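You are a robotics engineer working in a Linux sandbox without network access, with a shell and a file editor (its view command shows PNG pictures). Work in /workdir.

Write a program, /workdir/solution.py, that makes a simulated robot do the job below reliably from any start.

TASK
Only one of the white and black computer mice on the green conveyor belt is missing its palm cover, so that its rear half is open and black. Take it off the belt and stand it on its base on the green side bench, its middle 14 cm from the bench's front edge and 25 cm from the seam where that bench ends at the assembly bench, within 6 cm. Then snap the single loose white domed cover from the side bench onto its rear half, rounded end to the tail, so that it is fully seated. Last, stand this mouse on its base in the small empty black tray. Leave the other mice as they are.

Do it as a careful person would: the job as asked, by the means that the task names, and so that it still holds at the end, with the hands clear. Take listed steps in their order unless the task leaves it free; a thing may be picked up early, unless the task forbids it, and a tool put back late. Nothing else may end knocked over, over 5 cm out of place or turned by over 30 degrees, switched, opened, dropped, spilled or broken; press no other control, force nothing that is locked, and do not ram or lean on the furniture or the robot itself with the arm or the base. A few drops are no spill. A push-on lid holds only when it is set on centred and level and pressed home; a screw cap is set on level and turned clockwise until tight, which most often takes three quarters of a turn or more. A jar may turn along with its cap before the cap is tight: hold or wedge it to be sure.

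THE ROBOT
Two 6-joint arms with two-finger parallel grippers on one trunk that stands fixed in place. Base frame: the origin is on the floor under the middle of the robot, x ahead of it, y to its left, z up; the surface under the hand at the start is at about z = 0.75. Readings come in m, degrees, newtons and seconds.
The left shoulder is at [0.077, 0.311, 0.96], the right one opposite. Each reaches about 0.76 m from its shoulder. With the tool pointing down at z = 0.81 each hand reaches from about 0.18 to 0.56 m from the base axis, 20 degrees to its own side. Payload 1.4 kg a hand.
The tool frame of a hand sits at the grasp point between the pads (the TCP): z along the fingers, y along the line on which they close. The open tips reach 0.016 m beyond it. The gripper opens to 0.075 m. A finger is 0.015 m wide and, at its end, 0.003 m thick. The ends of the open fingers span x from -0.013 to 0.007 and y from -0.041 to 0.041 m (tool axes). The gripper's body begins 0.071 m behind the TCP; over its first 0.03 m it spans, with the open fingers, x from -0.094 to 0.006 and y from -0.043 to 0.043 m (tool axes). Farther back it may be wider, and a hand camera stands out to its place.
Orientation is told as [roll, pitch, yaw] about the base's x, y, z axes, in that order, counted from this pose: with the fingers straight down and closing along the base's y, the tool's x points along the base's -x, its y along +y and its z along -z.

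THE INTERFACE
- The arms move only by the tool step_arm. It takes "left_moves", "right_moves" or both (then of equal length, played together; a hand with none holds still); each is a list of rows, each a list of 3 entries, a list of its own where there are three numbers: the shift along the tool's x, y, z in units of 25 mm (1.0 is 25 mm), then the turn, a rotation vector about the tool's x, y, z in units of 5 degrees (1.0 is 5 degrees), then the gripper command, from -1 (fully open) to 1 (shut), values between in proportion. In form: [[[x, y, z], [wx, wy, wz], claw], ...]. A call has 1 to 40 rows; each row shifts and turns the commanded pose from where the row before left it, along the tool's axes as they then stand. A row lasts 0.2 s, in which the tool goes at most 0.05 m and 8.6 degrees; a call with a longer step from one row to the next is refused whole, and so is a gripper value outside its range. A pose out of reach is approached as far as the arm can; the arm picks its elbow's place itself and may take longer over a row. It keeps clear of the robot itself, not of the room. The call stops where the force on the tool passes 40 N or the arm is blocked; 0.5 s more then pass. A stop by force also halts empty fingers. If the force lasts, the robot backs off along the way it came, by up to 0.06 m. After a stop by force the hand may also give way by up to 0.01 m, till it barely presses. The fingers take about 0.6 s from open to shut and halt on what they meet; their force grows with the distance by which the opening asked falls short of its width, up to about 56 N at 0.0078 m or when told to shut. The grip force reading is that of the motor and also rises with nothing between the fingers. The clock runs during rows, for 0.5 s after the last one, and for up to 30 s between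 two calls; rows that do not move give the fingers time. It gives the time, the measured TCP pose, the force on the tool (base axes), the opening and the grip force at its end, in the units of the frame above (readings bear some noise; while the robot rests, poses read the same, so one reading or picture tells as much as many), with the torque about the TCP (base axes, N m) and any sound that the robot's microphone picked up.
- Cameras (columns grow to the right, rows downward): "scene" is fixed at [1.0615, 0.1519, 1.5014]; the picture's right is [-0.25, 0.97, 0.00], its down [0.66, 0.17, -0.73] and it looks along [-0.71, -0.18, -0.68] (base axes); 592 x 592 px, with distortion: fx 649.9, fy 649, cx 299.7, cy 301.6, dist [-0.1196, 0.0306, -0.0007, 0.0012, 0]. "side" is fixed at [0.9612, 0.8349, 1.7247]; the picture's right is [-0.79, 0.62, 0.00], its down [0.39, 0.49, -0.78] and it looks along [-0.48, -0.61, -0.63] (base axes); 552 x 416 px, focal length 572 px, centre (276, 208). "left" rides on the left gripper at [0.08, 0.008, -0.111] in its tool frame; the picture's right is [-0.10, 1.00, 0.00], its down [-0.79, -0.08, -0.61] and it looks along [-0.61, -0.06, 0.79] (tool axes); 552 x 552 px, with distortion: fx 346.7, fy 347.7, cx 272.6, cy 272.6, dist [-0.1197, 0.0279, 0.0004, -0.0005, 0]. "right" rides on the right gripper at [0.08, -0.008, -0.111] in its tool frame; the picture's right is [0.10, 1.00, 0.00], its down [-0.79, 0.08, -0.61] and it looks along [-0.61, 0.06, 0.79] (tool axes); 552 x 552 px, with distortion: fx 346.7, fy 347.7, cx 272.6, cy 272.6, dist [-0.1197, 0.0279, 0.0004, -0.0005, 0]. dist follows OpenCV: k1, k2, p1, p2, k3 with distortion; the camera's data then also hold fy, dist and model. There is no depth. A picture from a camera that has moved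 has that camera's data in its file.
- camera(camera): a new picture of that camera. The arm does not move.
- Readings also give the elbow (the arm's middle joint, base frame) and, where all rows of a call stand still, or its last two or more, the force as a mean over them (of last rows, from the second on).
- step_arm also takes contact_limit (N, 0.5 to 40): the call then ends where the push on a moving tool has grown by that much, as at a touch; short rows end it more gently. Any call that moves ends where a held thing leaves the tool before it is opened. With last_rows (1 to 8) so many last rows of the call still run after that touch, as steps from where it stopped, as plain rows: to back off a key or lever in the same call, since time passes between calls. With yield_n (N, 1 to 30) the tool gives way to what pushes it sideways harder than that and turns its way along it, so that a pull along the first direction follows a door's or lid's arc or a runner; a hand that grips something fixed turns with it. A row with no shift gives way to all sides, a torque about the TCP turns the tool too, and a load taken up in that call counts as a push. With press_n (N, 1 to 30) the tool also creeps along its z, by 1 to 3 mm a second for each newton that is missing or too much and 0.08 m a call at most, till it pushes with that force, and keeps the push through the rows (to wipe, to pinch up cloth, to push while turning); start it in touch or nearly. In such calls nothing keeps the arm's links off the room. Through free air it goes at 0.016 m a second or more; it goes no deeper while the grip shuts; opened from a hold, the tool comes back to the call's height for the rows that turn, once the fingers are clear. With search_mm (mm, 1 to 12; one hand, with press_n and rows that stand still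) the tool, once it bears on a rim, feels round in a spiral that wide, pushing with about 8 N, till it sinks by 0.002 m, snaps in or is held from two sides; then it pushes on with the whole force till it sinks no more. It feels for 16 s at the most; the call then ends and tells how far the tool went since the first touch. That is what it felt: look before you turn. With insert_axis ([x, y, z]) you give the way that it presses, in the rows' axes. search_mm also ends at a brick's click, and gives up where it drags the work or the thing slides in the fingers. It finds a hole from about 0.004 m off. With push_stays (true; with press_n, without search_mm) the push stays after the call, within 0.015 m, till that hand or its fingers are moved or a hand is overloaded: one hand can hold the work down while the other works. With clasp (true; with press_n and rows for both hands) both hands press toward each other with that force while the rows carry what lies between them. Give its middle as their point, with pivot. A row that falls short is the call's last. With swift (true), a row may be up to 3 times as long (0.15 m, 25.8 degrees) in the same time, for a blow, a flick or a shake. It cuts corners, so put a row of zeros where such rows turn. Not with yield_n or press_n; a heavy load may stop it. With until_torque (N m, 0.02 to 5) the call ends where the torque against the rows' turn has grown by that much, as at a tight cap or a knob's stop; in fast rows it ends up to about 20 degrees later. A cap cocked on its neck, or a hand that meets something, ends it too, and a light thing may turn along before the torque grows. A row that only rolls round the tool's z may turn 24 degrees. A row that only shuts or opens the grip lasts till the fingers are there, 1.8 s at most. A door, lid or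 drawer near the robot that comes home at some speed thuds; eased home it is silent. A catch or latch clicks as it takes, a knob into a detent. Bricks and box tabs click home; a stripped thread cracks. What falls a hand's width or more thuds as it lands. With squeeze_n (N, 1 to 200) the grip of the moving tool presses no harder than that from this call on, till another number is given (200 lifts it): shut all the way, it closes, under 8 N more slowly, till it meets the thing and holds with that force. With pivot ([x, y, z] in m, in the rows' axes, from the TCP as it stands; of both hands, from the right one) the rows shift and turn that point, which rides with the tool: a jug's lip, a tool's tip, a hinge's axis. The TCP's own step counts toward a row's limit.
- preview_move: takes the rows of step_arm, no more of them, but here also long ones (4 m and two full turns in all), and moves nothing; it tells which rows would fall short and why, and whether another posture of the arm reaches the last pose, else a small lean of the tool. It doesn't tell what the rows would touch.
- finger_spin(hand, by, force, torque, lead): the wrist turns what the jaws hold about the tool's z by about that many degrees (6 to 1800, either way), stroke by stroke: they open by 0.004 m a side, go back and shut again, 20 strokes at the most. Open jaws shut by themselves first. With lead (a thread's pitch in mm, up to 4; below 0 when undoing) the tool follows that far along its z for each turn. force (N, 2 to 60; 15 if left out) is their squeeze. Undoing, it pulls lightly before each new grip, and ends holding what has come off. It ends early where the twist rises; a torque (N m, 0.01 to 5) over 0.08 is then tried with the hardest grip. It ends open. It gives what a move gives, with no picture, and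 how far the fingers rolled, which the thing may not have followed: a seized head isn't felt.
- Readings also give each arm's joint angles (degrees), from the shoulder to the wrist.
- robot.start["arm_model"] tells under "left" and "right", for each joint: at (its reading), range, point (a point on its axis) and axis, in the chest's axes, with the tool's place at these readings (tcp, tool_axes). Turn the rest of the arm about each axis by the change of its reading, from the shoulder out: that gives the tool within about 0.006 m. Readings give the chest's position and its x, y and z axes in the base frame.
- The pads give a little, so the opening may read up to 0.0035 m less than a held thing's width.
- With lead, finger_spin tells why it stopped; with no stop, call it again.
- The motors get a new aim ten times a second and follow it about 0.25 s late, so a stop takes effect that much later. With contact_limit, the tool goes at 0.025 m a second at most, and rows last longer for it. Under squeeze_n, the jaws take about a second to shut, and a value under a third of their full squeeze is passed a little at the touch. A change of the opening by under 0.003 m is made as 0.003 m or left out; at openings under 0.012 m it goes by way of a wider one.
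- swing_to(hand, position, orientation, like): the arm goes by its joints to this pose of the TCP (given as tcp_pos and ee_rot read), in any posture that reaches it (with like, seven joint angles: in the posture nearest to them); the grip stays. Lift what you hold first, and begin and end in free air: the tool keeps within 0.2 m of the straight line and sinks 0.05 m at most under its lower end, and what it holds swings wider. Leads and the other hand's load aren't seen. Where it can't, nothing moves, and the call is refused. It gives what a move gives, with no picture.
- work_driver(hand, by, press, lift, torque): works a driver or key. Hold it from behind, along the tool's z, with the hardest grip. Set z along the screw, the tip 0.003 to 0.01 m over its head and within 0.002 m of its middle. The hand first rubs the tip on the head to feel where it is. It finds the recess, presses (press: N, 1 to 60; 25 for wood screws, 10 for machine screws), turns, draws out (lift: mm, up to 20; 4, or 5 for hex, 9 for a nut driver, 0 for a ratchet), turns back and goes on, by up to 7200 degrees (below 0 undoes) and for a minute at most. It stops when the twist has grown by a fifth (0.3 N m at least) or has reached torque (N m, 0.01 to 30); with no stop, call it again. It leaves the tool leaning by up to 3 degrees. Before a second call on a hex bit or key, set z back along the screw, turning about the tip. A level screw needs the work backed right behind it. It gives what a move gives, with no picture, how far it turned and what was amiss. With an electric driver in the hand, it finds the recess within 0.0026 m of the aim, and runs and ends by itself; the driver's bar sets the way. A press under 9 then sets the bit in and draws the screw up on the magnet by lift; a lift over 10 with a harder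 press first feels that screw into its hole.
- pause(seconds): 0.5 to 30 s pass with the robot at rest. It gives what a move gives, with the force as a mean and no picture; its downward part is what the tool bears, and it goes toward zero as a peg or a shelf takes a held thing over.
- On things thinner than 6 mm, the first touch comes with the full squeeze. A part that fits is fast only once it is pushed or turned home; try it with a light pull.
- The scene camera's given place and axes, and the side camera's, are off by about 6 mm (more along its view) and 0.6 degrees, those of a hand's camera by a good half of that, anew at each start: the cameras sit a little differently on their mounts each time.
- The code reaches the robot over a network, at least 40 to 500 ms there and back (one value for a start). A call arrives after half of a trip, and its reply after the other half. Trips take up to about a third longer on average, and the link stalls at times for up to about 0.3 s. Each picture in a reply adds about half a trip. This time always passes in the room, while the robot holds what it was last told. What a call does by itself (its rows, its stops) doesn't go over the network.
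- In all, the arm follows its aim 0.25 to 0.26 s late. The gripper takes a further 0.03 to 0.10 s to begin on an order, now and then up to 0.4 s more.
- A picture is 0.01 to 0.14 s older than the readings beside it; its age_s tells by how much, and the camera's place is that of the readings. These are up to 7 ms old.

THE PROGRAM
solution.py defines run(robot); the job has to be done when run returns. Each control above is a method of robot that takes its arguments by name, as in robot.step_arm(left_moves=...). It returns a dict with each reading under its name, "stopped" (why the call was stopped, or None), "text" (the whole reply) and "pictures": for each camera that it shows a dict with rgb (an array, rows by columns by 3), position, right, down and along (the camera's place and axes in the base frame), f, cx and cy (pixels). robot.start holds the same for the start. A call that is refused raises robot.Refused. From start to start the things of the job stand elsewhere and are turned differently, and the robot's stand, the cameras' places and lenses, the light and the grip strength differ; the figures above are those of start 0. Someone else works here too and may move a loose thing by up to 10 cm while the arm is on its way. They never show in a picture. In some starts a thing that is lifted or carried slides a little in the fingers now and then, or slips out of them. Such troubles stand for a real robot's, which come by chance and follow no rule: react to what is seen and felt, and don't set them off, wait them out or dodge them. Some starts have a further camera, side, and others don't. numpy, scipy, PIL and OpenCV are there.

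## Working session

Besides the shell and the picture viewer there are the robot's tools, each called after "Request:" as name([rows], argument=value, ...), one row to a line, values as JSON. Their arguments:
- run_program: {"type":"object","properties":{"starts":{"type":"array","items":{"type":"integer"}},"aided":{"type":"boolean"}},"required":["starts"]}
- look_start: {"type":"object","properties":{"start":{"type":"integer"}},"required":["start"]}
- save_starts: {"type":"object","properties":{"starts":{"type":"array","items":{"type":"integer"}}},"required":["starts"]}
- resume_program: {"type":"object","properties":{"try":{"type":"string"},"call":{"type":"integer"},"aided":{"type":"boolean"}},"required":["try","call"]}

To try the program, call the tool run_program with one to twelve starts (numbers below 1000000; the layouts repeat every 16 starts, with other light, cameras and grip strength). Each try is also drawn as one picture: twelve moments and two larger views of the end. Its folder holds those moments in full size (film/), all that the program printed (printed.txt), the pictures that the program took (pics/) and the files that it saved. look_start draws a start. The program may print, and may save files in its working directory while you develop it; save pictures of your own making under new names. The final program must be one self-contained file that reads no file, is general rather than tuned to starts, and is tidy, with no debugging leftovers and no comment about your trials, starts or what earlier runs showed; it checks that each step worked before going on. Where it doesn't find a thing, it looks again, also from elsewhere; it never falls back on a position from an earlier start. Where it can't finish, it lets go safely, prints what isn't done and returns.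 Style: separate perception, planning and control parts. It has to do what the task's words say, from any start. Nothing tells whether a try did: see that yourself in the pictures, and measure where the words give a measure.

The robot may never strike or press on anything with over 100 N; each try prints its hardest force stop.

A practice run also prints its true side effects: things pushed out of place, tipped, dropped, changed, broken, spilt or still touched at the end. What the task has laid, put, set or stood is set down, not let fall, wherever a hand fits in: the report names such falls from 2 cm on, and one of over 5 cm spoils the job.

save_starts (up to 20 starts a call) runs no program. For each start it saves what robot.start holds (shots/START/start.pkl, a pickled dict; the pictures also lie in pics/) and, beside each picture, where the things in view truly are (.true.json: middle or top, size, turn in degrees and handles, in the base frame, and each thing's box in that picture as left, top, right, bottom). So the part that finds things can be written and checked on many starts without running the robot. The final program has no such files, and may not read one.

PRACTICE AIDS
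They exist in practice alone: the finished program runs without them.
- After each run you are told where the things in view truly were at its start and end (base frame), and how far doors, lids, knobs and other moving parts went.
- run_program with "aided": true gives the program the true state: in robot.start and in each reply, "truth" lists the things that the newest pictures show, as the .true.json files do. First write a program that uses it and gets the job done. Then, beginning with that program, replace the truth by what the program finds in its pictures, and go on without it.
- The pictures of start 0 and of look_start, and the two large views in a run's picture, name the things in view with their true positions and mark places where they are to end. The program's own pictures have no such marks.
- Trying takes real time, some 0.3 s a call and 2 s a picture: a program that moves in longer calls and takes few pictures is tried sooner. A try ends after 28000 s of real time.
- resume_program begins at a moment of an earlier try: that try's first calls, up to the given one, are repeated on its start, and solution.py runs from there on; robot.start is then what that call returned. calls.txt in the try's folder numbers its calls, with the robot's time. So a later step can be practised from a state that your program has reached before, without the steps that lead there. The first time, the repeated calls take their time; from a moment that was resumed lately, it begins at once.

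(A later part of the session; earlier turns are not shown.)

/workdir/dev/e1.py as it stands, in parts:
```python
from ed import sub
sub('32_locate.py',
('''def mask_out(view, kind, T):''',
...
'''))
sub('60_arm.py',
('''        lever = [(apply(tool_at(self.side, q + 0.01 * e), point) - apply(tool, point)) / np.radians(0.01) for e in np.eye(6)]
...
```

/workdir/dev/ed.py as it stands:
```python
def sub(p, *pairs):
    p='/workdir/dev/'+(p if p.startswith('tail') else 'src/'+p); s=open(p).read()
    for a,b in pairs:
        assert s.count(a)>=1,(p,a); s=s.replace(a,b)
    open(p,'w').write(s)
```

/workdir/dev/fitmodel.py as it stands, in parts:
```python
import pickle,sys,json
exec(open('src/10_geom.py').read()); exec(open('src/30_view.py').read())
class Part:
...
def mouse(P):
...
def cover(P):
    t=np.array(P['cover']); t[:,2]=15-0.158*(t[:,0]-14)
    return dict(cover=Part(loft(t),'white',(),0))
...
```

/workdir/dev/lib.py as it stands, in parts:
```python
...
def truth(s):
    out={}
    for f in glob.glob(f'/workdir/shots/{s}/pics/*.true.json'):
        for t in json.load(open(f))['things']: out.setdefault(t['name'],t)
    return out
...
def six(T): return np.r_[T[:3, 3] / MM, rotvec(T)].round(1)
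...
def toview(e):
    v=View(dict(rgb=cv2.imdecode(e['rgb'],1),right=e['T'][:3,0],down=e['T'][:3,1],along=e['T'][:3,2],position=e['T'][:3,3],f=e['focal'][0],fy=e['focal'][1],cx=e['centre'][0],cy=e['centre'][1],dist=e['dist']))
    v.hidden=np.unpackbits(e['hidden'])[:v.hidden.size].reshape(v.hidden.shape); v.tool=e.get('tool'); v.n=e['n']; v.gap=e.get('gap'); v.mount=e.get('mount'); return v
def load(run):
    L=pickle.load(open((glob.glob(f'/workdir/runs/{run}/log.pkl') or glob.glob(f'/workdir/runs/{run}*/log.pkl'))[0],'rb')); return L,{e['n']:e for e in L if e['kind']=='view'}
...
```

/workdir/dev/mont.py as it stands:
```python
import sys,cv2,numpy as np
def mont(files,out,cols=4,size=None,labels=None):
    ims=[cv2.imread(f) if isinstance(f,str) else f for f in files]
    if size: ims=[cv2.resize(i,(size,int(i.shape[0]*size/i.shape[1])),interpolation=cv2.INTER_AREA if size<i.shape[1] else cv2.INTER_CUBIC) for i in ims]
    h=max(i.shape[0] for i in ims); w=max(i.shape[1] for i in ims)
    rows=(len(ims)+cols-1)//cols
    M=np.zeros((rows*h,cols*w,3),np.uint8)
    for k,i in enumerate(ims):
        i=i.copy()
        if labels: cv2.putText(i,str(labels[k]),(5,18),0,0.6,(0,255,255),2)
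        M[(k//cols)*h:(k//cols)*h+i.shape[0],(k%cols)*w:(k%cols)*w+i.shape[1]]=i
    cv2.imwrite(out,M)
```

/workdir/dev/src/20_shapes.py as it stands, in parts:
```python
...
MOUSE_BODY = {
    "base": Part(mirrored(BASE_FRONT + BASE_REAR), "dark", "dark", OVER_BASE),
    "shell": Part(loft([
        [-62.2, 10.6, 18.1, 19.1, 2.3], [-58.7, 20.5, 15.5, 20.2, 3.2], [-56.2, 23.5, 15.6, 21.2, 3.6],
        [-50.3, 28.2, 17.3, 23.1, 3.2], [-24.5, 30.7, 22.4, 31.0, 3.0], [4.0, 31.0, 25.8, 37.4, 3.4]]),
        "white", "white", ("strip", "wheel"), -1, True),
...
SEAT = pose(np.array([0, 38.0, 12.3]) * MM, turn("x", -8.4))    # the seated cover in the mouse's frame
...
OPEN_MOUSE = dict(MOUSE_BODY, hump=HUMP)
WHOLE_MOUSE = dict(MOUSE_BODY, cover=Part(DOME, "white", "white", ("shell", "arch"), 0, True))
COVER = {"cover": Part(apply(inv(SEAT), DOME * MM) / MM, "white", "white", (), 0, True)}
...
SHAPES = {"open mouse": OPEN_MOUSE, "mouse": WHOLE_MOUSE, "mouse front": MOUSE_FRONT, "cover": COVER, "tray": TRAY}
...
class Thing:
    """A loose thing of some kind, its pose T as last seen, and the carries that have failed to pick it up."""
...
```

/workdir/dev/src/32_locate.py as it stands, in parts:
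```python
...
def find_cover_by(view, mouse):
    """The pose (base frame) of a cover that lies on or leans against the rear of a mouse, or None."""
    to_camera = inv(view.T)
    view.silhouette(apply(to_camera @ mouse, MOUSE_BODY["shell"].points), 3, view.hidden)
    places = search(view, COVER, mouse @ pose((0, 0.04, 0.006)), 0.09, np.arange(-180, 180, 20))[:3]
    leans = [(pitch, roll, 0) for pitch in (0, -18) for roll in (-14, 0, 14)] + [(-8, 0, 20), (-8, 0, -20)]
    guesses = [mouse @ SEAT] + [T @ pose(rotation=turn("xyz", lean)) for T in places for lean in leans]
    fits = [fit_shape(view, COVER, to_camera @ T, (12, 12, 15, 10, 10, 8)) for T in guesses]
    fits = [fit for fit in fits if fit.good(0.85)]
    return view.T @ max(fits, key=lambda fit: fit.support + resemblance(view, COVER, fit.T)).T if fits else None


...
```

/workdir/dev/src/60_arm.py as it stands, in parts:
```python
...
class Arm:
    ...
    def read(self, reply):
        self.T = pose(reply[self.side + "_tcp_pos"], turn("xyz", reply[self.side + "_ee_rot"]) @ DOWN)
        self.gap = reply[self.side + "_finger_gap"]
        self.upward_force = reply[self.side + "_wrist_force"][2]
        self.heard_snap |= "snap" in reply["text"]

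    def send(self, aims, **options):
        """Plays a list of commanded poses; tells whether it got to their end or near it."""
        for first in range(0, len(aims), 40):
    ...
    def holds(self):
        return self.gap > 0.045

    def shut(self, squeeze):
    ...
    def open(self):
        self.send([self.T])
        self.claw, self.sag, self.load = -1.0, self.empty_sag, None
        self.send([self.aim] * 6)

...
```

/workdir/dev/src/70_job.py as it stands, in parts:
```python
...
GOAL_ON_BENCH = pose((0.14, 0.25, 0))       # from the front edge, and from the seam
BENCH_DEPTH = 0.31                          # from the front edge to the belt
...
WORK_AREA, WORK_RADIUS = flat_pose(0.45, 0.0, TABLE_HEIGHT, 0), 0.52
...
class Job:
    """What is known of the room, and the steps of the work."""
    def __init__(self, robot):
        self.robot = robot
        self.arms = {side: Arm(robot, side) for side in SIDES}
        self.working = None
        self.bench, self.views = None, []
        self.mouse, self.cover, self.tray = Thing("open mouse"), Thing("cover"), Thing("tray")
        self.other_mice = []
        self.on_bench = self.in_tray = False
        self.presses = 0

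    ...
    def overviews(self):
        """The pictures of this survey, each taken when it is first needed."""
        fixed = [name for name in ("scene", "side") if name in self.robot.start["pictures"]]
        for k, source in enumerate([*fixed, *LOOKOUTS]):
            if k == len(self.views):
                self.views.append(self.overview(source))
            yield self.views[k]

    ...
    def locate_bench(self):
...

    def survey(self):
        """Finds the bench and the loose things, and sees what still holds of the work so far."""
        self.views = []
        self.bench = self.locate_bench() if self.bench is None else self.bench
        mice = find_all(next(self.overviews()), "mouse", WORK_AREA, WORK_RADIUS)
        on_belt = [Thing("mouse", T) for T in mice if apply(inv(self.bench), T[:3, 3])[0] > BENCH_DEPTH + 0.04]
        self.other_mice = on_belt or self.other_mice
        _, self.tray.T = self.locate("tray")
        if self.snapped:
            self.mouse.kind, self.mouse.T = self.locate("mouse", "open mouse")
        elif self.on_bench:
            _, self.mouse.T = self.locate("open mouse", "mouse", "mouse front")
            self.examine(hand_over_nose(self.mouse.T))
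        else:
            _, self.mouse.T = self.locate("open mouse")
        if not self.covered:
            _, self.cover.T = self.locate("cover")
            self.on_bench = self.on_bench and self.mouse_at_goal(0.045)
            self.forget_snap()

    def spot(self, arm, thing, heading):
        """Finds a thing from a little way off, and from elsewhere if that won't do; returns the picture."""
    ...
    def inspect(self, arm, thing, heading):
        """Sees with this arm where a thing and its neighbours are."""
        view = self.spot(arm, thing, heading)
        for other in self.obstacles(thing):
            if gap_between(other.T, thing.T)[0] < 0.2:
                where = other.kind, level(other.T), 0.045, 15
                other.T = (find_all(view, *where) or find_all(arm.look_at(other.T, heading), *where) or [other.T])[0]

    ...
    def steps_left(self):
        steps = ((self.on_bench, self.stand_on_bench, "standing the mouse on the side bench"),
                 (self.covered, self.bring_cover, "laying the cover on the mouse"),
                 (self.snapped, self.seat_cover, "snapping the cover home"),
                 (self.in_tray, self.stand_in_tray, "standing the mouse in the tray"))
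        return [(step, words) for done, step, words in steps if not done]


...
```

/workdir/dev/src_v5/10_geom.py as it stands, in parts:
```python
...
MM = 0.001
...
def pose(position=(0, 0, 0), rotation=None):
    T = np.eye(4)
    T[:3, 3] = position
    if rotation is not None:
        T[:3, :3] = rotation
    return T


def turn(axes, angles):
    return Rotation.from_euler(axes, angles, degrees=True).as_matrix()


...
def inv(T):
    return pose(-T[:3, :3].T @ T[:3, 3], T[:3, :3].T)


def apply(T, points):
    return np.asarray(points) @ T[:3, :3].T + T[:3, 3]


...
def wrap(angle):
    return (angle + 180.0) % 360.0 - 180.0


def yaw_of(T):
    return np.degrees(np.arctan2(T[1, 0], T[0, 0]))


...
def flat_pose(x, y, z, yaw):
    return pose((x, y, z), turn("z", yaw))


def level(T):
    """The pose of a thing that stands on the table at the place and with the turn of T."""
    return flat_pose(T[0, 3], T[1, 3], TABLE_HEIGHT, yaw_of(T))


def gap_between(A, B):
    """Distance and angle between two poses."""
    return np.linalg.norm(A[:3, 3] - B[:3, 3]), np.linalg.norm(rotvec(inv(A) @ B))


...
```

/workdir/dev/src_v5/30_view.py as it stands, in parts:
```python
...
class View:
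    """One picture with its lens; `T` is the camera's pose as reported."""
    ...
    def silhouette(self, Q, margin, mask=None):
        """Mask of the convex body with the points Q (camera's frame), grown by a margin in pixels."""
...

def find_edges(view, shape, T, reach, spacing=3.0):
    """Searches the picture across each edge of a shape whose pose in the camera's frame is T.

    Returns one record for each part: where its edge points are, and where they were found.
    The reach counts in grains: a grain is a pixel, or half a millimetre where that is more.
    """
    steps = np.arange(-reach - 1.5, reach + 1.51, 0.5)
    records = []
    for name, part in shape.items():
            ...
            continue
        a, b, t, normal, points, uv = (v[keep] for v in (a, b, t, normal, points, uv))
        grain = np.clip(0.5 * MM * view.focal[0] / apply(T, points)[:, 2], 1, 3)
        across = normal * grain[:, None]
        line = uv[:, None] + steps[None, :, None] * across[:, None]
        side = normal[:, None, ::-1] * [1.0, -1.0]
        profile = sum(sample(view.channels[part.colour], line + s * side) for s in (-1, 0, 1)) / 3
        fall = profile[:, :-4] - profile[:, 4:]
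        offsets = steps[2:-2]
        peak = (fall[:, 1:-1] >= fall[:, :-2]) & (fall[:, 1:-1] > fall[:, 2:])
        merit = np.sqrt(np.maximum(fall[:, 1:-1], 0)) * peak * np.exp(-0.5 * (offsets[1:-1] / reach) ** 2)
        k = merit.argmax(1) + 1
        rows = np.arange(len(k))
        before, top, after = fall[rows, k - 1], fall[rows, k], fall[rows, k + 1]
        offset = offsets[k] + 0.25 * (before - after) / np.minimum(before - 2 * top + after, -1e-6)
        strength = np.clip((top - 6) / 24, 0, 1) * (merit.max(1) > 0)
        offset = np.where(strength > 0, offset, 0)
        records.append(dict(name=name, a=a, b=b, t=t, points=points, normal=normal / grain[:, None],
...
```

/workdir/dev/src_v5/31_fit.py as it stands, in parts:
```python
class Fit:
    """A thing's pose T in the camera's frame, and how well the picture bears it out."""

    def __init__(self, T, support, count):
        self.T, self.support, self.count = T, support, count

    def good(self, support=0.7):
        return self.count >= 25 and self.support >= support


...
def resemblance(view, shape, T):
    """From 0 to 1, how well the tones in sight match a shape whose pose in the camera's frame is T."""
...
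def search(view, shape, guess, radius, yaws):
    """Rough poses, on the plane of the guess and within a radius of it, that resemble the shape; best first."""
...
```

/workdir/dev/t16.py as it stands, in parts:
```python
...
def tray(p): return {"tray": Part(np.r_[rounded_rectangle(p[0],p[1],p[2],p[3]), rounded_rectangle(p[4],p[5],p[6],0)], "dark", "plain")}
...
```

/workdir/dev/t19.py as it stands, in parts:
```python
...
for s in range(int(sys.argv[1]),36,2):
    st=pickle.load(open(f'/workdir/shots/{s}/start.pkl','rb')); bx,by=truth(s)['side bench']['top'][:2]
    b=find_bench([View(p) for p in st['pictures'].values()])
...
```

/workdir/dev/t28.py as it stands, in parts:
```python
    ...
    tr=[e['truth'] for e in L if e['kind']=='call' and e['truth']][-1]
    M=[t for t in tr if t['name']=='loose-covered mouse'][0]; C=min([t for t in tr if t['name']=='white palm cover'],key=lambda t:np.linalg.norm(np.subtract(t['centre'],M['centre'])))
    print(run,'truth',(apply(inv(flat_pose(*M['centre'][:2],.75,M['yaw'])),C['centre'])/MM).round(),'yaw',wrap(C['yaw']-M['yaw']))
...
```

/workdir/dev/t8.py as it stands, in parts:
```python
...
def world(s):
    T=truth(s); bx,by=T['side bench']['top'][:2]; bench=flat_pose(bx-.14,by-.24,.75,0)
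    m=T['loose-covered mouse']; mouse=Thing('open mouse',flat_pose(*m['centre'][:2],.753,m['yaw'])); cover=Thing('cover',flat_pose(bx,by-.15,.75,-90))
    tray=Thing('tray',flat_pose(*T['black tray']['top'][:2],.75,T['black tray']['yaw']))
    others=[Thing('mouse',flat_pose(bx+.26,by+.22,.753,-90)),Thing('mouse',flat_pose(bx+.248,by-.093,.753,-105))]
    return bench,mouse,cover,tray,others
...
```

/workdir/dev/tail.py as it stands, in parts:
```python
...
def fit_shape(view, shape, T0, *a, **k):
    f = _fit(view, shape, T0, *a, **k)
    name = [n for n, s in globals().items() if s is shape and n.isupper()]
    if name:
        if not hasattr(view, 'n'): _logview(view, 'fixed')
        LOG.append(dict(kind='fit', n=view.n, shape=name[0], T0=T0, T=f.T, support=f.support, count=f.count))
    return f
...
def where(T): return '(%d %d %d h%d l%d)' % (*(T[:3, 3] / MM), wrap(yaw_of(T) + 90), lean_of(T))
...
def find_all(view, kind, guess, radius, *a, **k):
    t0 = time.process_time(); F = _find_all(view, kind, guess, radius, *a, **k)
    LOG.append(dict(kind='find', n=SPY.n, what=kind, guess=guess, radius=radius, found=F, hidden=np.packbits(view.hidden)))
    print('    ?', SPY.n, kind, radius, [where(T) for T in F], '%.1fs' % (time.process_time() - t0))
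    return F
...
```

View /workdir/dev/m1.png

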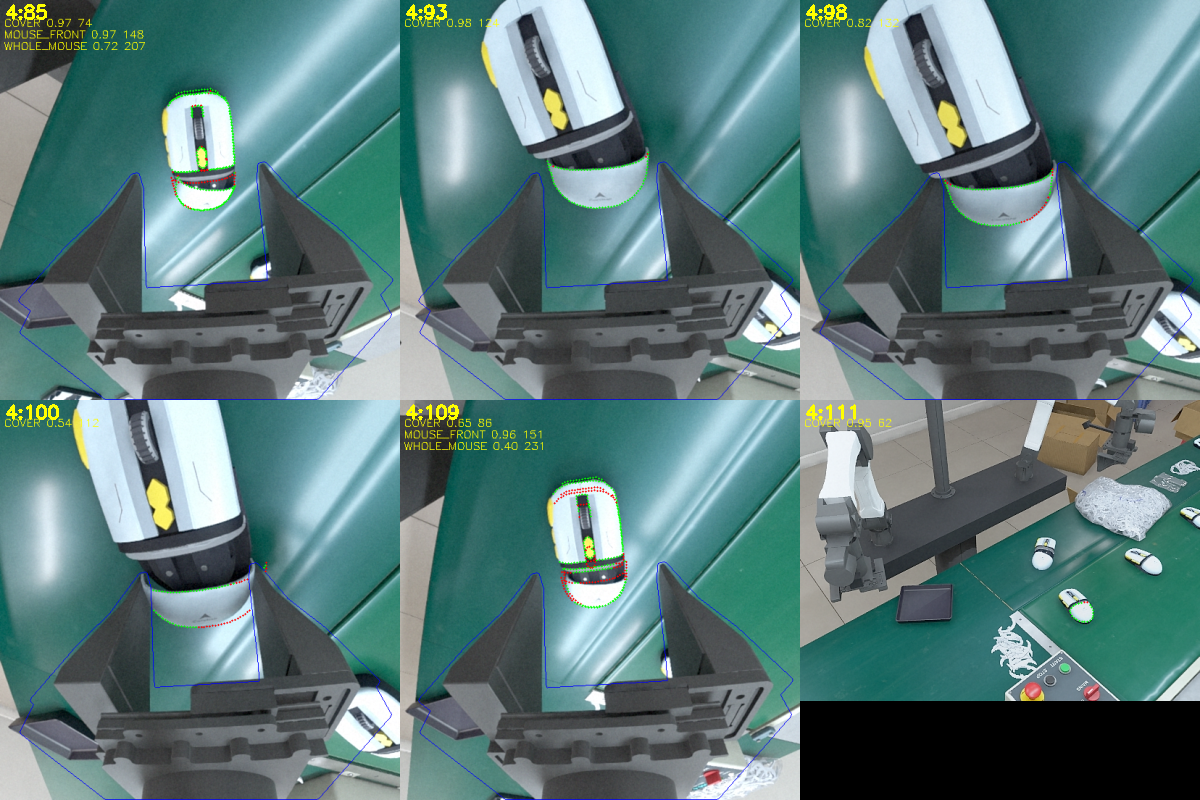

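```bash
cd /workdir/dev; export OMP_NUM_THREADS=1 OPENBLAS_NUM_THREADS=1; cat > t29.py <<'EOF'
from lib import *
L,V=load('027_start4')
ims=[]
for n,(x0,y0) in ((100,(180,190)),(109,(160,160)),(208,(180,190))):
    v=toview(V[n]); c=v.rgb[y0:y0+190,x0:x0+190]; r,g,b=cv2.split(cv2.GaussianBlur(c,(0,0),.6))
    row=[c[...,::-1]]+[np.dstack([x]*3) for x in (np.minimum(r,b),r-.7*(g-r),r-1.5*(g-r))]
    ims.append(np.hstack(row))
    if n==100: print(c[100:135:3,120].astype(int).tolist())
cv2.imwrite('m1.png',cv2.resize(np.clip(np.vstack(ims),0,255).astype(np.uint8),None,fx=1.6,fy=1.6))
G=[]
for run in sorted(glob.glob('/workdir/runs/02[0-7]_*/log.pkl')):
    L=pickle.load(open(run,'rb'))
    for e in L:
        if e['kind']=='call' and 'squeeze_n' in e['kw'] and e['kw']['squeeze_n']!=30:
            h='left' if 'left_moves' in e['kw'] else 'right'; G.append((e['kw']['squeeze_n'],e['reply'][h+'_finger_gap']/MM))
G=np.array(G)
for s in np.unique(G[:,0]): print(s,(G[:,0]==s).sum(),np.percentile(G[G[:,0]==s,1],[0,2,10,50,90,100]))
EOF
python t29.py
```

```text
[[131, 154, 167], [133, 153, 169], [130, 152, 167], [134, 157, 166], [140, 158, 171], [138, 164, 176], [149, 188, 206], [153, 197, 215], [166, 208, 227], [175, 214, 235], [191, 234, 251], [200, 239, 255]]
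12.0 58 [64.2  64.21 64.4  64.8  65.   66.3 ]
13.0 20 [60.1  60.1  60.19 60.5  60.5  60.7 ]
22.0 88 [59.8  59.97 60.1  65.2  65.4  65.7 ]
32.0 10 [59.8 59.8 59.8 60.2 60.2 60.2]
45.0 29 [59.7  59.7  59.88 64.9  65.1  65.3 ]
48.0 10 [59.8 59.8 59.8 59.8 60.2 60.2]
```

View /workdir/dev/m1.png

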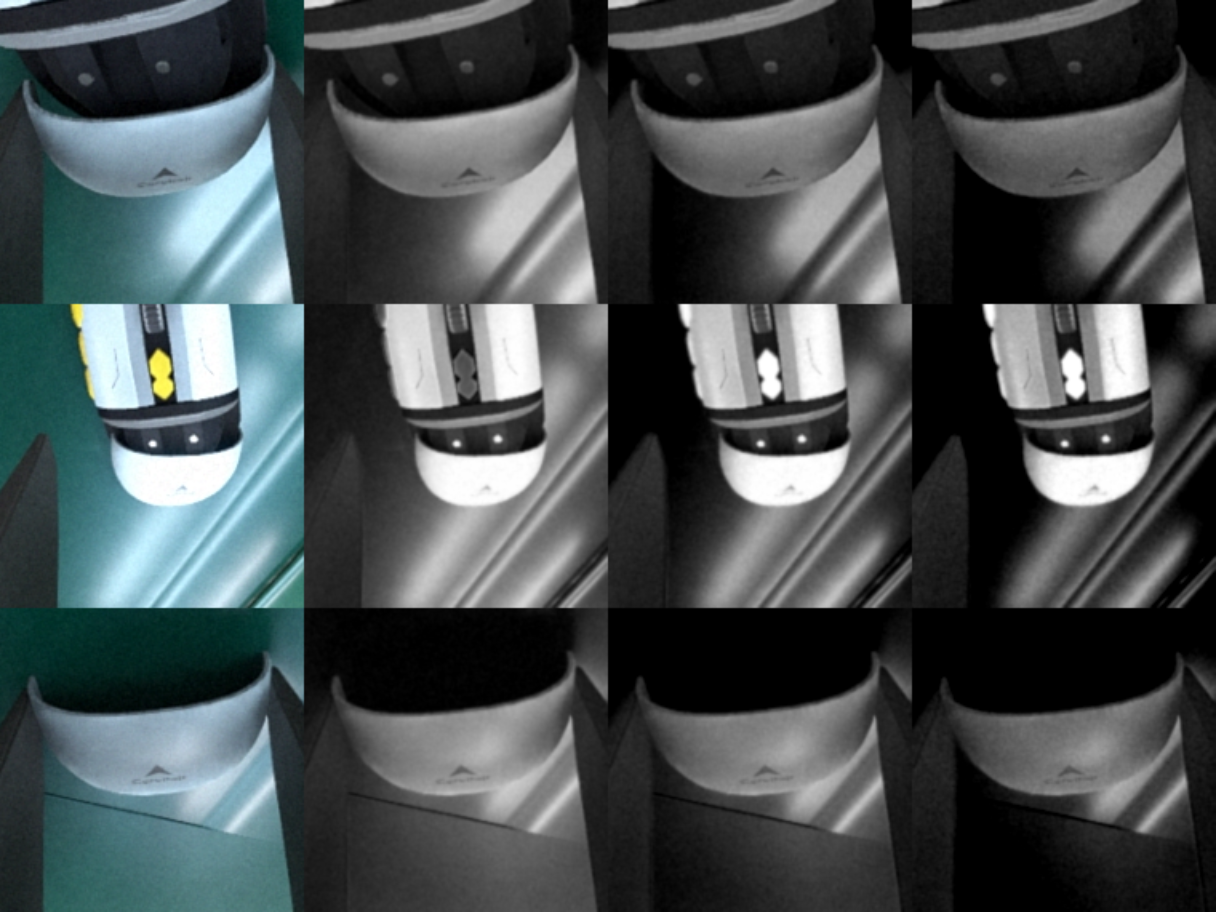

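```bash
cd /workdir/dev; export OMP_NUM_THREADS=1 OPENBLAS_NUM_THREADS=1; cat > t30.py <<'EOF'
from lib import *
L,V=load('027_start4')
v=toview(V[109]); F=[e for e in L if e['kind']=='find' and e['n']==109][0]['found'][0]
to_camera=inv(v.T); v.silhouette(apply(to_camera @ F, MOUSE_BODY["shell"].points), 3, v.hidden)
places = search(v, COVER, F @ pose((0, 0.04, 0.006)), 0.09, np.arange(-180, 180, 20))
for T in places: print('place',six(inv(F@SEAT)@T))
for e in L:
    if e['kind']=='fit' and e['n']==109 and e['shape']=='COVER': print('%.2f %d'%(e['support'],e['count']),six(inv(F@SEAT)@v.T@e['T0']),six(inv(F@SEAT)@v.T@e['T']))
C=[e for e in L if e['kind']=='find' and e['n']==114][0]['found'][0]; print('true',six(inv(F@SEAT)@C))
f=fit_shape(v,COVER,to_camera@C,(12,12,15,10,10,8)); print(f.support,six(inv(F@SEAT)@v.T@f.T))
n=0;S=[]
for run in sorted(glob.glob('/workdir/runs/02[0-7]_*/log.pkl')):
    L=pickle.load(open(run,'rb')); s=[]
    for i,e in enumerate(L):
        if e['kind']=='track' and e['what']=='cover':
            s.append((e['n'],max(x['support'] for x in L[i-3:i] if x['kind']=='fit' and x['n']==e['n'] and x['shape']=='COVER')))
    S+=[x for _,x in s]
    low=['%d:%.2f'%x for x in s if x[1]<.85]
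    if low: print(run.split('/')[3],*low)
print(len(S),np.percentile(S,[1,5,10,25,50]))
EOF
python t30.py
```

```text
place [ 1.  37.7 -0.8  8.4 -0.   0. ]
place [   1.2  -75.1  -17.5    0.    13.2 -179.5]
place [76.9 25.8 -2.6  8.1 -2.9 39.9]
place [-73.2  24.6  -2.7   8.1   2.9 -39.9]
place [  -1.3   -2.9   -6.8    0.    13.2 -179.5]
place [-73.  -38.4 -12.    7.6   4.4 -59.9]
0.65 86 [-0. -0.  0. -0.  0. -0.] [ -0.1   2.5   9.2  21.  -14.9  -6.8]
0.21 68 [  1.   37.7  -0.8   8.4 -14.   -1. ] [ -2.5  41.3  -1.4   7.6 -46.4   2.2]
0.22 67 [ 1.  37.7 -0.8  8.4  0.  -0. ] [ -2.1  43.9  -3.1   8.6 -46.8   2.1]
0.27 66 [ 1.  37.7 -0.8  8.4 14.   1. ] [-0.  31.1 -2.6 -8.5 32.6  4. ]
0.34 70 [  1.   37.7  -0.8  -9.6 -13.6  -3.2] [ -2.8  11.3   6.6 -24.    5.1  -4.2]
0.33 70 [ 1.  37.7 -0.8 -9.6  0.  -0. ] [ -2.   15.7   4.2 -21.1  10.7  -4.5]
0.40 72 [ 1.  37.7 -0.8 -9.6 13.6  3.2] [  2.3  16.9   5.5 -13.2  23.2 -20.4]
0.22 72 [ 1.  37.7 -0.8  0.4 -2.9 19.8] [  1.7  40.5   2.1  -2.9 -14.2  26.2]
0.32 76 [  1.   37.7  -0.8   0.4   2.9 -19.8] [  3.6  16.9   3.4 -11.6  13.7 -27.9]
0.00 0 [   1.2  -75.1  -17.5  -21.8   13.  -177.2] [   1.2  -75.1  -17.5  -21.8   13.  -177.2]
0.00 0 [   1.2  -75.1  -17.5   -0.    13.2 -179.5] [   1.2  -75.1  -17.5   -0.    13.2 -179.5]
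0.00 0 [  1.2 -75.1 -17.5 -21.8 -13.  177.2] [  1.2 -75.1 -17.5 -21.8 -13.  177.2]
0.00 0 [  1.2 -75.1 -17.5  21.7 -40.5 172.8] [  1.2 -75.1 -17.5  21.7 -40.5 172.8]
0.00 0 [   1.2  -75.1  -17.5   -0.    41.1 -175.2] [   1.2  -75.1  -17.5   -0.    41.1 -175.2]
0.00 17 [   1.2  -75.1  -17.5   21.7   40.5 -172.8] [   1.2  -75.1  -17.5   21.7   40.5 -172.8]
0.00 31 [   1.2  -75.1  -17.5    0.1   22.8 -158.4] [   1.2  -75.1  -17.5    0.1   22.8 -158.4]
0.13 31 [  1.2 -75.1 -17.5   0.1 -22.8 158.4] [  2.3 -75.8 -17.6  -1.9 -22.9 170.7]
0.00 56 [ 76.9  25.8  -2.6  12.9 -16.3  38.8] [ 76.9  25.8  -2.6  12.9 -16.3  38.8]
0.02 47 [76.9 25.8 -2.6  8.1 -2.9 39.9] [76.3 26.4 -2.4  7.6 -2.9 39. ]
0.03 31 [76.9 25.8 -2.6  3.1 10.5 40.7] [77.7 26.4 -2.1  2.7 11.2 41.1]
0.00 28 [ 76.9  25.8  -2.6  -4.3 -22.2  35.7] [ 76.9  25.8  -2.6  -4.3 -22.2  35.7]
0.00 22 [76.9 25.8 -2.6 -9.2 -9.1 39. ] [76.9 25.8 -2.6 -9.2 -9.1 39. ]
0.00 19 [ 76.9  25.8  -2.6 -14.1   4.   41.9] [ 76.9  25.8  -2.6 -14.1   4.   41.9]
0.00 41 [76.9 25.8 -2.6  0.4 -8.6 59.4] [76.9 25.8 -2.6  0.4 -8.6 59.4]
0.00 33 [76.9 25.8 -2.6  0.4 -2.9 19.8] [76.9 25.8 -2.6  0.4 -2.9 19.8]
true [  4.3  23.5  -7.5   0.5  -5.4 -12. ]
0.9868421052631579 [  3.5  21.4  -5.2  -0.2  -7.6 -12.4]
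020_start17 59:0.70 61:0.62 63:0.55 65:0.67 67:0.77 69:0.74 71:0.78
021_start11 68:0.76 70:0.60 72:0.74 75:0.71 77:0.72 79:0.75 81:0.71
021_start12 69:0.77 71:0.83
021_start13 59:0.81 62:0.81 64:0.81 66:0.83 69:0.81
021_start17 63:0.65 65:0.62 67:0.58 69:0.61 71:0.73 73:0.73
021_start7 50:0.62
021_start9 74:0.76 76:0.81 78:0.83
022_start123457 70:0.61 72:0.56 74:0.62 76:0.66 78:0.67 81:0.72
022_start2018 53:0.73 67:0.83 69:0.82 71:0.80 77:0.80 79:0.81 82:0.81
022_start234570 65:0.83
022_start3027 72:0.54 74:0.51 76:0.70 80:0.72 82:0.74 84:0.73 90:0.74 95:0.75 99:0.74 102:0.75 105:0.76
022_start345675 81:0.60 83:0.69 85:0.70 87:0.80 89:0.77 92:0.77 95:0.79 97:0.78
022_start4036 71:0.73 73:0.69 75:0.75 78:0.80 84:0.83 90:0.83
022_start456796 77:0.81 79:0.84
022_start60054 63:0.83 65:0.83 67:0.81 69:0.79 71:0.79 75:0.77 80:0.81 82:0.81
022_start70071 75:0.63
025_start0 98:0.76
025_start1 80:0.75 85:0.74 89:0.70 92:0.73 94:0.82 96:0.82 97:0.85 103:0.70 109:0.45 274:0.71 277:0.71 279:0.75 281:0.72 283:0.70 285:0.77 287:0.80 288:0.79 294:0.24
026_start11 80:0.79 82:0.61 84:0.71
026_start7 51:0.58
027_start11 69:0.78 71:0.58 73:0.76
027_start13 93:0.71 95:0.71 97:0.68 98:0.68 100:0.79 102:0.78 104:0.81 106:0.79 108:0.79 129:0.83 131:0.79 132:0.81 134:0.82 136:0.83 139:0.83 141:0.83 143:0.82
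027_start2 97:0.84 99:0.83 103:0.84 105:0.83
027_start4 95:0.83 98:0.82 100:0.54 200:0.81 206:0.82 208:0.81 217:0.80 219:0.63 221:0.68 224:0.76 228:0.72 230:0.75 232:0.75
027_start6 101:0.84 105:0.85 107:0.85 109:0.84
027_start8 95:0.80 97:0.82 99:0.78 100:0.78
644 [0.57 0.7  0.75 0.87 0.93]
```

```bash
cd /workdir/dev; export OMP_NUM_THREADS=1 OPENBLAS_NUM_THREADS=1; cat > t31.py <<'EOF'
from lib import *
import inspect as _i
src=open('src/31_fit.py').read() if 'def find_edges' in open('src/31_fit.py').read() else open('src/30_view.py').read()
a=src.index('def find_edges'); b=src.index('class Fit')
base=src[a:b]
def variant(w,x):
    s=base.replace("        offsets = steps[2:-2]\n","        if name == 'cover':\n            fall = np.maximum(fall, -%f * fall * (profile[:, :-4] > %f * np.median(profile[:, 0])))\n        offsets = steps[2:-2]\n"%(w,x))
    exec(s,globals())
import lib
D=[]
for run in sorted(glob.glob('/workdir/runs/02[1-7]_*/log.pkl')):
    L=pickle.load(open(run,'rb')); V={e['n']:e for e in L if e['kind']=='view'}; seq=[]
    for e in L:
        if e['kind']=='track' and e['what']=='cover' and e['T'] is not None and V[e['n']].get('gap',1)<.07:
            v=toview(V[e['n']]); v.hidden=np.unpackbits(e['hidden'])[:v.hidden.size].reshape(v.hidden.shape)
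            if seq and e['n']-seq[-1][0].n>8: D.append(seq); seq=[]
            seq.append((v,inv(v.T)@e['guess'],inv(v.T)@e['T']))
    if seq: D.append(seq)
    if len(D)>30: break
print(len(D),sum(map(len,D)))
for w,x in ((0,0),(1,.8),(.5,.8),(1,.6),(1,.9)):
    variant(w,x); lib.find_edges=find_edges
    S=[];E=[];E2=[]
    for seq in D:
        ref=seq[0][2]; P=[]
        for v,g,T in seq:
            f=lib.fit_shape(v,COVER,g,(2,2,3,4,4,4),(6,4,3,2,2)); f2=lib.fit_shape(v,COVER,g,(3,3,6,8,8,8),(20,15,11,8,6,4,3,2,2))
            f=f2 if f2.support>f.support+.03 else f
            S.append(f.support); P.append(six(inv(ref)@f.T))
        P=np.array(P); d=np.diff(P,axis=0); E+=list(np.linalg.norm(d[:,:3],axis=1)); E2+=list(np.linalg.norm(d[:,3:],axis=1))
    print(w,x,'support',np.percentile(S,[1,5,10,25,50]),'jump mm',np.percentile(E,[50,75,90,97,100]),'deg',np.percentile(E2,[50,75,90,97,100]))
EOF
time python t31.py
```

```text
Traceback (most recent call last):
  File "/workdir/dev/t31.py", line 4, in <module>
    a=src.index('def find_edges'); b=src.index('class Fit')
                                     ~~~~~~~~~^^^^^^^^^^^^^
ValueError: substring not found

real	0m0.844s
user	0m0.736s
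sys	0m0.108s
```

```bash
cd /workdir/dev; export OMP_NUM_THREADS=1 OPENBLAS_NUM_THREADS=1; sed -i "s|^src=open.*|src=open('src/30_view.py').read()+open('src/31_fit.py').read()|" t31.py; time python t31.py
```

```text
31 222
0 0 support [0.55 0.63 0.71 0.8  0.9 ] jump mm [ 0.3   0.68  2.07  3.92 13.51] deg [0.33 0.79 1.61 2.55 6.62]
1 0.8 support [0.77 0.81 0.83 0.87 0.91] jump mm [ 0.3   0.74  1.47  3.38 13.23] deg [0.33 0.77 1.47 2.59 6.48]
0.5 0.8 support [0.75 0.79 0.82 0.86 0.91] jump mm [ 0.3   0.71  1.67  4.82 13.65] deg [0.32 0.73 1.47 2.63 6.53]
1 0.6 support [0.76 0.82 0.84 0.88 0.92] jump mm [0.3  0.73 1.37 3.59 9.34] deg [0.33 0.82 1.42 2.35 4.89]
1 0.9 support [0.76 0.8  0.83 0.86 0.91] jump mm [ 0.3   0.8   2.02  4.36 13.37] deg [0.33 0.76 1.35 2.51 6.55]
real	1m14.894s
user	0m59.786s
sys	0m15.052s
```

```bash
cd /workdir/dev; export OMP_NUM_THREADS=1 OPENBLAS_NUM_THREADS=1; python - <<'EOF'
s=open('t31.py').read()
s=s.replace("if name == 'cover':","if part.colour == 'white':").replace("%f * np.median(profile[:, 0])))","%f))").replace("((0,0),(1,.8),(.5,.8),(1,.6),(1,.9))","((0,0),(1,60),(1,80),(1,100))")
s=s.replace("e['what']=='cover'","e['what']==KIND").replace("v,COVER,g","v,SHAPES[KIND],g").replace("D=[]","D=[];KIND=sys.argv[1]").replace("if len(D)>30","if len(D)>int(sys.argv[2])").replace("V[e['n']].get('gap',1)<.07","V[e['n']].get('gap',1)<.07 and np.linalg.norm((inv(V[e['n']]['tool'])@e['T'])[1,3])<.01 and (KIND=='cover' or V[e['n']]['gap']>.05)")
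open('t32.py','w').write(s)
EOF
(python t32.py cover 30 > /tmp/a.txt &  python t32.py mouse 16 > /tmp/b.txt; wait); cat /tmp/a.txt /tmp/b.txt
```

```text
31 222
0 0 support [0.55 0.63 0.71 0.8  0.9 ] jump mm [ 0.3   0.68  2.07  3.92 13.51] deg [0.33 0.79 1.61 2.55 6.62]
1 60 support [0.77 0.82 0.84 0.88 0.92] jump mm [ 0.3   0.68  1.08  3.79 13.65] deg [0.33 0.73 1.42 2.08 6.64]
1 80 support [0.76 0.81 0.83 0.87 0.92] jump mm [ 0.37  0.75  1.46  3.98 14.16] deg [0.37 0.77 1.47 2.26 6.2 ]
1 100 support [0.73 0.79 0.81 0.85 0.91] jump mm [ 0.37  0.88  2.44  5.   13.94] deg [0.37 0.77 1.47 2.44 6.17]
17 87
0 0 support [0.71 0.75 0.76 0.81 0.9 ] jump mm [0.   0.14 0.24 0.65 4.21] deg [0.1  0.14 0.3  0.71 9.6 ]
1 60 support [0.73 0.75 0.77 0.81 0.9 ] jump mm [0.1  0.13 0.24 0.65 4.24] deg [0.1  0.14 0.3  0.8  9.51]
1 80 support [0.73 0.75 0.77 0.81 0.9 ] jump mm [0.1  0.1  0.24 0.65 4.24] deg [0.1  0.19 0.3  0.8  9.51]
1 100 support [0.73 0.75 0.77 0.81 0.9 ] jump mm [0.1  0.14 0.24 0.65 4.24] deg [0.1  0.19 0.3  0.8  9.51]
```

```bash
cd /workdir/dev; export OMP_NUM_THREADS=1 OPENBLAS_NUM_THREADS=1; ls ../shots | tr '\n' ' '; cat > e3.py <<'EOF'
from ed import sub
f='30_view.py' if 'offsets = steps[2:-2]' in open('src/30_view.py').read() else '31_fit.py'
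sub(f,('''        offsets = steps[2:-2]
''','''        if part.colour == "white":      # in the hand's shade it may be darker than what lies behind it
            fall = np.where(profile[:, :-4] > 60, abs(fall), fall)
        offsets = steps[2:-2]
'''))
sub('32_locate.py',('''    guesses = [mouse @ SEAT] + [T @ pose(rotation=turn("xyz", lean)) for T in places for lean in leans]
''','''    guesses = [T @ pose(rotation=turn("xyz", lean)) for T in places for lean in leans]
    guesses += [mouse @ SEAT @ flat_pose(0, y * MM, -0.3 * y * MM, yaw) for y in (0, 12, 24) for yaw in (-15, 0, 15)]
'''))
sub('60_arm.py',('''        return self.gap > 0.045
''','''        return self.load is not None and self.gap > 0.054
'''),
('''        self.heard_snap |= "snap" in reply["text"]
''','''        self.heard_snap |= "snap" in reply["text"]
        if "left the tool" in reply["text"]:
            self.load = None
'''))
EOF
grep -n "holds()\|\.load" src/*.py
```

```text
0 1 10 11 12 13 14 15 16 17 18 19 2 20 21 22 23 24 25 26 27 28 29 3 30 31 32 33 34 35 4 5 6 7 8 9 src/60_arm.py:26:        self.load = self.held = None                # the thing in the fingers, and its pose in the tool frame
src/60_arm.py:136:        self.claw, self.sag, self.load = -1.0, self.empty_sag, None
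src/70_job.py:187:        view, thing = arm.look(), arm.load
src/70_job.py:189:        if not arm.holds():
src/70_job.py:234:        if not arm.holds():
src/70_job.py:238:        arm.load, arm.held = thing, inv(arm.T) @ rest
src/70_job.py:280:        arm.load.T = arm.T @ arm.held
src/70_job.py:287:        thing, meant = arm.load, arm.T @ arm.held
src/70_job.py:297:            if arm.load is not None and arm.holds():
```

```bash
cd /workdir/dev; export OMP_NUM_THREADS=1 OPENBLAS_NUM_THREADS=1; python - <<'EOF'
s=open('e3.py').read()
a=s.index("sub('60_arm.py'")
s=s[:a]+'''sub('60_arm.py',("""        return self.gap > 0.045
""","""        return self.gap > 0.054 and not self.slipped
"""),
("""        self.heard_snap |= "snap" in reply["text"]
""","""        self.heard_snap |= "snap" in reply["text"]
        self.slipped |= "left the tool" in reply["text"]
"""),
("self.claw, self.heard_snap = -1.0, False","self.claw, self.heard_snap, self.slipped = -1.0, False, False"),
("self.claw, self.empty_sag = 1.0, self.sag","self.claw, self.empty_sag, self.slipped = 1.0, self.sag, False"))
'''
exec(s)
EOF
cat > t33.py <<'EOF'
from lib import *
class R:
    def __init__(s,st): s.start=st
    def camera(s,camera): return s.start
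def noarm(self,side):
    assert side is None, 'lookout'
Job.use=noarm
for s in map(int,sys.argv[1:]):
    st=pickle.load(open(f'/workdir/shots/{s}/start.pkl','rb')); T=truth(s); j=Job(R(st)); t0=time.time()
    try: j.survey()
    except Exception as e: print(s,'FAIL',repr(e)); continue
    bx,by=T['side bench']['top'][:2]; m=T['loose-covered mouse']; tr=T['black tray']
    g=j.bench@GOAL_ON_BENCH
    print(s,len(j.views),'goal',((g[:2,3]-[bx,by+.01])/MM).round(),'mouse',((j.mouse.T[:2,3]-m['centre'][:2])/MM).round(),round(wrap(yaw_of(j.mouse.T)-m['yaw'])),'cover',((j.cover.T[:2,3]-[bx,by-.15])/MM).round(),round(wrap(yaw_of(j.cover.T)+90)),'tray',((j.tray.T[:2,3]-tr['top'][:2])/MM).round(),len(j.other_mice),'%.0fs'%(time.time()-t0))
EOF
(python t33.py $(seq 0 17) > /tmp/a.txt & python t33.py $(seq 18 35) > /tmp/b.txt; wait); cat /tmp/a.txt /tmp/b.txt; python t30.py 2>&1 | grep true -A1
```

```text
0 1 goal [21. -2.] mouse [13. -5.] 0 cover [14. -4.] -3 tray [10. -4.] 2 17s
1 1 goal [ 5. -6.] mouse [ 1. -5.] 1 cover [ 4. -7.] 1 tray [ 1. -7.] 2 24s
2 1 goal [-7.  1.] mouse [-10.   4.] 0 cover [-11.   2.] -2 tray [-16.  -1.] 2 23s
3 1 goal [ 0. -9.] mouse [-3. -5.] 0 cover [ -2. -10.] 2 tray [ -1. -10.] 2 18s
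4 1 goal [ 6. -7.] mouse [ 5. -7.] 0 cover [ 6. -6.] -1 tray [  4. -10.] 1 17s
5 1 goal [1. 4.] mouse [-5.  8.] 1 cover [-5.  5.] -1 tray [-4.  4.] 2 23s
6 1 goal [-7. -3.] mouse [-5. -3.] 0 cover [-7. -3.] 0 tray [-9. -4.] 2 24s
7 1 goal [-1. -3.] mouse [-3. -1.] 0 cover [-1. -2.] -5 tray [-3. -2.] 2 23s
8 1 goal [8. 6.] mouse [1. 8.] 0 cover [4. 6.] -1 tray [3. 7.] 2 25s
9 1 goal [-19.  -3.] mouse [-13.  13.] -2 cover [-20.  11.] -1 tray [-24.   4.] 2 28s
10 2 goal [ 2. -5.] mouse [-1.  1.] -1 cover [-14.  -7.] 1 tray [-4.  2.] 2 31s
11 1 goal [-16. -11.] mouse [-19. -11.] 0 cover [-22. -16.] 0 tray [-23. -19.] 2 31s
12 1 goal [6. 3.] mouse [ -3. -16.] 0 cover [  4. -20.] 1 tray [  2. -21.] 2 33s
13 1 goal [10. -2.] mouse [ 4. -2.] 0 cover [ 7. -3.] -3 tray [ 6. -3.] 2 32s
14 1 goal [8. 4.] mouse [-2.  5.] 0 cover [4. 4.] 0 tray [1. 4.] 2 28s
15 1 goal [11. -6.] mouse [ 6. -3.] 0 cover [ 8. -3.] 0 tray [ 2. -3.] 2 22s
16 1 goal [ -4. -18.] mouse [ -2. -18.] 0 cover [ -4. -23.] 0 tray [ -3. -27.] 2 25s
17 1 goal [  8. -19.] mouse [ 10. -11.] 0 cover [  9. -17.] -1 tray [  6. -23.] 1 25s
18 1 goal [ 0. -7.] mouse [-0. -6.] 1 cover [-0. -9.] -3 tray [ -3. -12.] 2 27s
19 1 goal [3. 4.] mouse [-4. 10.] 0 cover [1. 7.] 1 tray [-0.  7.] 2 23s
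20 1 goal [-8. -5.] mouse [-13.   2.] -1 cover [-10.   0.] 2 tray [-11.  -0.] 2 20s
21 1 goal [3. 1.] mouse [2. 2.] 1 cover [2. 1.] -2 tray [3. 0.] 2 16s
22 1 goal [-4. -6.] mouse [-0. -4.] 0 cover [-4. -4.] -1 tray [-6. -6.] 2 20s
23 1 goal [17. -1.] mouse [13. -3.] 1 cover [14. -8.] 4 tray [12. -7.] 2 23s
24 1 goal [-10.  -3.] mouse [-15.  -2.] 0 cover [-15.  -3.] 3 tray [-15.  -3.] 2 28s
25 1 goal [ 8. -6.] mouse [ 6. -5.] 0 cover [15. -3.] 0 tray [ 9. -2.] 2 26s
26 1 goal [-5.  1.] mouse [-6. 18.] -1 cover [-6. 19.] 1 tray [-7. 17.] 2 19s
27 1 goal [-10.  -2.] mouse [-13.  -5.] -1 cover [-17.  -6.] 0 tray [-19.  -9.] 2 25s
28 1 goal [ 4. -5.] mouse [-5. -0.] 0 cover [-1. -5.] -1 tray [-1. -6.] 2 24s
29 1 goal [-10.  -0.] mouse [ -1. -11.] 1 cover [ -8. -19.] 0 tray [ -8. -26.] 2 32s
30 1 goal [6. 4.] mouse [-8.  6.] 0 cover [-3.  7.] 0 tray [-7.  9.] 2 31s
31 1 goal [-16.   3.] mouse [-19.   4.] 0 cover [-17.   3.] -1 tray [-20.   3.] 2 32s
32 1 goal [3. 5.] mouse [3. 5.] 0 cover [3. 5.] 0 tray [2. 3.] 2 26s
33 1 goal [  8. -10.] mouse [-2. -6.] 1 cover [ 4. -9.] 1 tray [ 1. -8.] 2 23s
34 1 goal [15.  6.] mouse [5. 2.] 0 cover [11.  3.] -12 tray [11.  6.] 2 27s
35 1 goal [8. 8.] mouse [ -3. -10.] 0 cover [  3. -13.] -1 tray [  1. -15.] 2 30s
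true [  4.3  23.5  -7.5   0.5  -5.4 -12. ]
0.9866666666666667 [  3.6  21.8  -5.6  -0.1  -7.2 -12.2]
```

```bash
cd /workdir/dev; export OMP_NUM_THREADS=1 OPENBLAS_NUM_THREADS=1; cat > t34.py <<'EOF'
from lib import *
ims=[]
for s in (4,17):
    st=pickle.load(open(f'/workdir/shots/{s}/start.pkl','rb')); T=truth(s); bx,by=T['side bench']['top'][:2]
    v=View(st['pictures']['scene']); print(s,list(st['pictures']),bx,by)
    for G in (flat_pose(bx+.26,by+.22,.753,-90),flat_pose(bx+.248,by-.093,.753,-105)):
        H=search(v,WHOLE_MOUSE,level(G),.05,np.arange(-180,181,15))
        for h in H[:1]:
            f=fit_shape(v,WHOLE_MOUSE,inv(v.T)@h,(0.2, 0.2, 15, 10, 10, 1.2), (5, 4, 3, 2, 2), 1.5)
            print('   ',(h[:2,3]/MM).round(),yaw_of(h),'%.2f %d own %.2f other %.2f'%(f.support,f.count,resemblance(v,WHOLE_MOUSE,f.T),resemblance(v,OPEN_MOUSE,f.T)))
    print('   wide',[(h[:2,3]/MM).round() for h in search(v,WHOLE_MOUSE,WORK_AREA,WORK_RADIUS,np.arange(-180,181,15))[:10]])
    ims.append(v.rgb[...,::-1].astype(np.uint8))
cv2.imwrite('m1.png',np.hstack(ims))
EOF
python t34.py
```

```text
4 ['scene', 'right', 'left', 'side'] 0.34 0.13
    [593.  25.] -105.00000000000001 0.98 192 own 0.81 other 0.65
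   wide [array([593.,  29.]), array([ 582., -199.]), array([ 622., -212.]), array([585., 191.]), array([ 93., 342.]), array([ 728., -209.]), array([ 60., 327.]), array([185.,  14.]), array([ 183., -153.]), array([ 182., -223.])]
17 ['scene', 'right', 'left', 'side'] 0.29 0.13
    [558. 335.] -89.99999999999999 1.00 83 own 0.76 other 0.76
    [547.  17.] -105.00000000000001 0.98 227 own 0.78 other 0.64
   wide [array([544.,  18.]), array([ 541., -216.]), array([407., 422.]), array([428., 453.]), array([532., 200.]), array([387., 507.]), array([262., 407.]), array([549., 329.]), array([317.,  -9.]), array([582.,  20.])]
```

View /workdir/dev/m1.png

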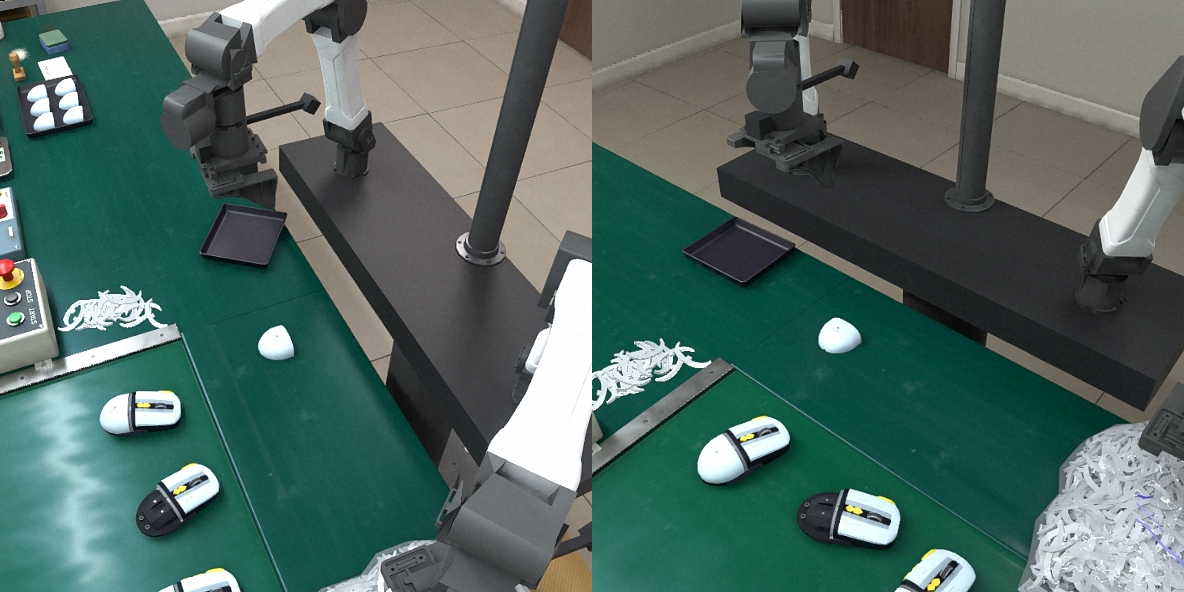

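```bash
cd /workdir/dev; export OMP_NUM_THREADS=1 OPENBLAS_NUM_THREADS=1; cat > e4.py <<'EOF'
from ed import sub
sub('70_job.py',
('''        mice = find_all(next(self.overviews()), "mouse", WORK_AREA, WORK_RADIUS)
        on_belt = [Thing("mouse", T) for T in mice if apply(inv(self.bench), T[:3, 3])[0] > BENCH_DEPTH + 0.04]
        self.other_mice = on_belt or self.other_mice
''','''        self.other_mice = []
        self.note_other_mice(find_all(next(self.overviews()), "mouse", WORK_AREA, WORK_RADIUS))
'''),
('''        self.views = []
        self.bench = self.locate_bench() if self.bench is None else self.bench
        self.other_mice = []
''','''        self.views, self.other_mice = [], []
        self.bench = self.locate_bench() if self.bench is None else self.bench
'''),
('''    def survey(self):''','''    def note_other_mice(self, poses):
        """Of finished mice at these poses, keeps those in mind that stand on the belt."""
        for T in poses:
            if apply(inv(self.bench), T[:3, 3])[0] > BENCH_DEPTH + 0.04:
                self.other_mice = [mouse for mouse in self.other_mice if gap_between(mouse.T, T)[0] > 0.05]
                self.other_mice.append(Thing("mouse", T))

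    def survey(self):'''),
('''        view = self.spot(arm, thing, heading)
''','''        view = self.spot(arm, thing, heading)
        if thing is self.mouse and not self.on_bench:
            around = find_all(view, "mouse", level(thing.T), 0.22)
            self.note_other_mice(T for T in around if gap_between(T, thing.T)[0] > 0.05)
'''))
EOF
python e4.py; cat > faults.py <<'EOF'
FAULTS = {4: ('drop', 'cover', .9), 0: ('drop', 'open mouse', .5), 1: ('drop', 'open mouse', .9), 3: ('drop', 'mouse', .3), 5: ('drop', 'mouse', .75), 7: ('drop', 'mouse', .88),
          9: ('drop', 'mouse', 0), 14: ('drop', 'open mouse', .3), 15: ('drop', 'mouse', 1.0), 17: ('drop', 'cover', .3)}
EOF
./build.sh tail.py fault.py faults.py
```

```text
1652 ../solution.py
```

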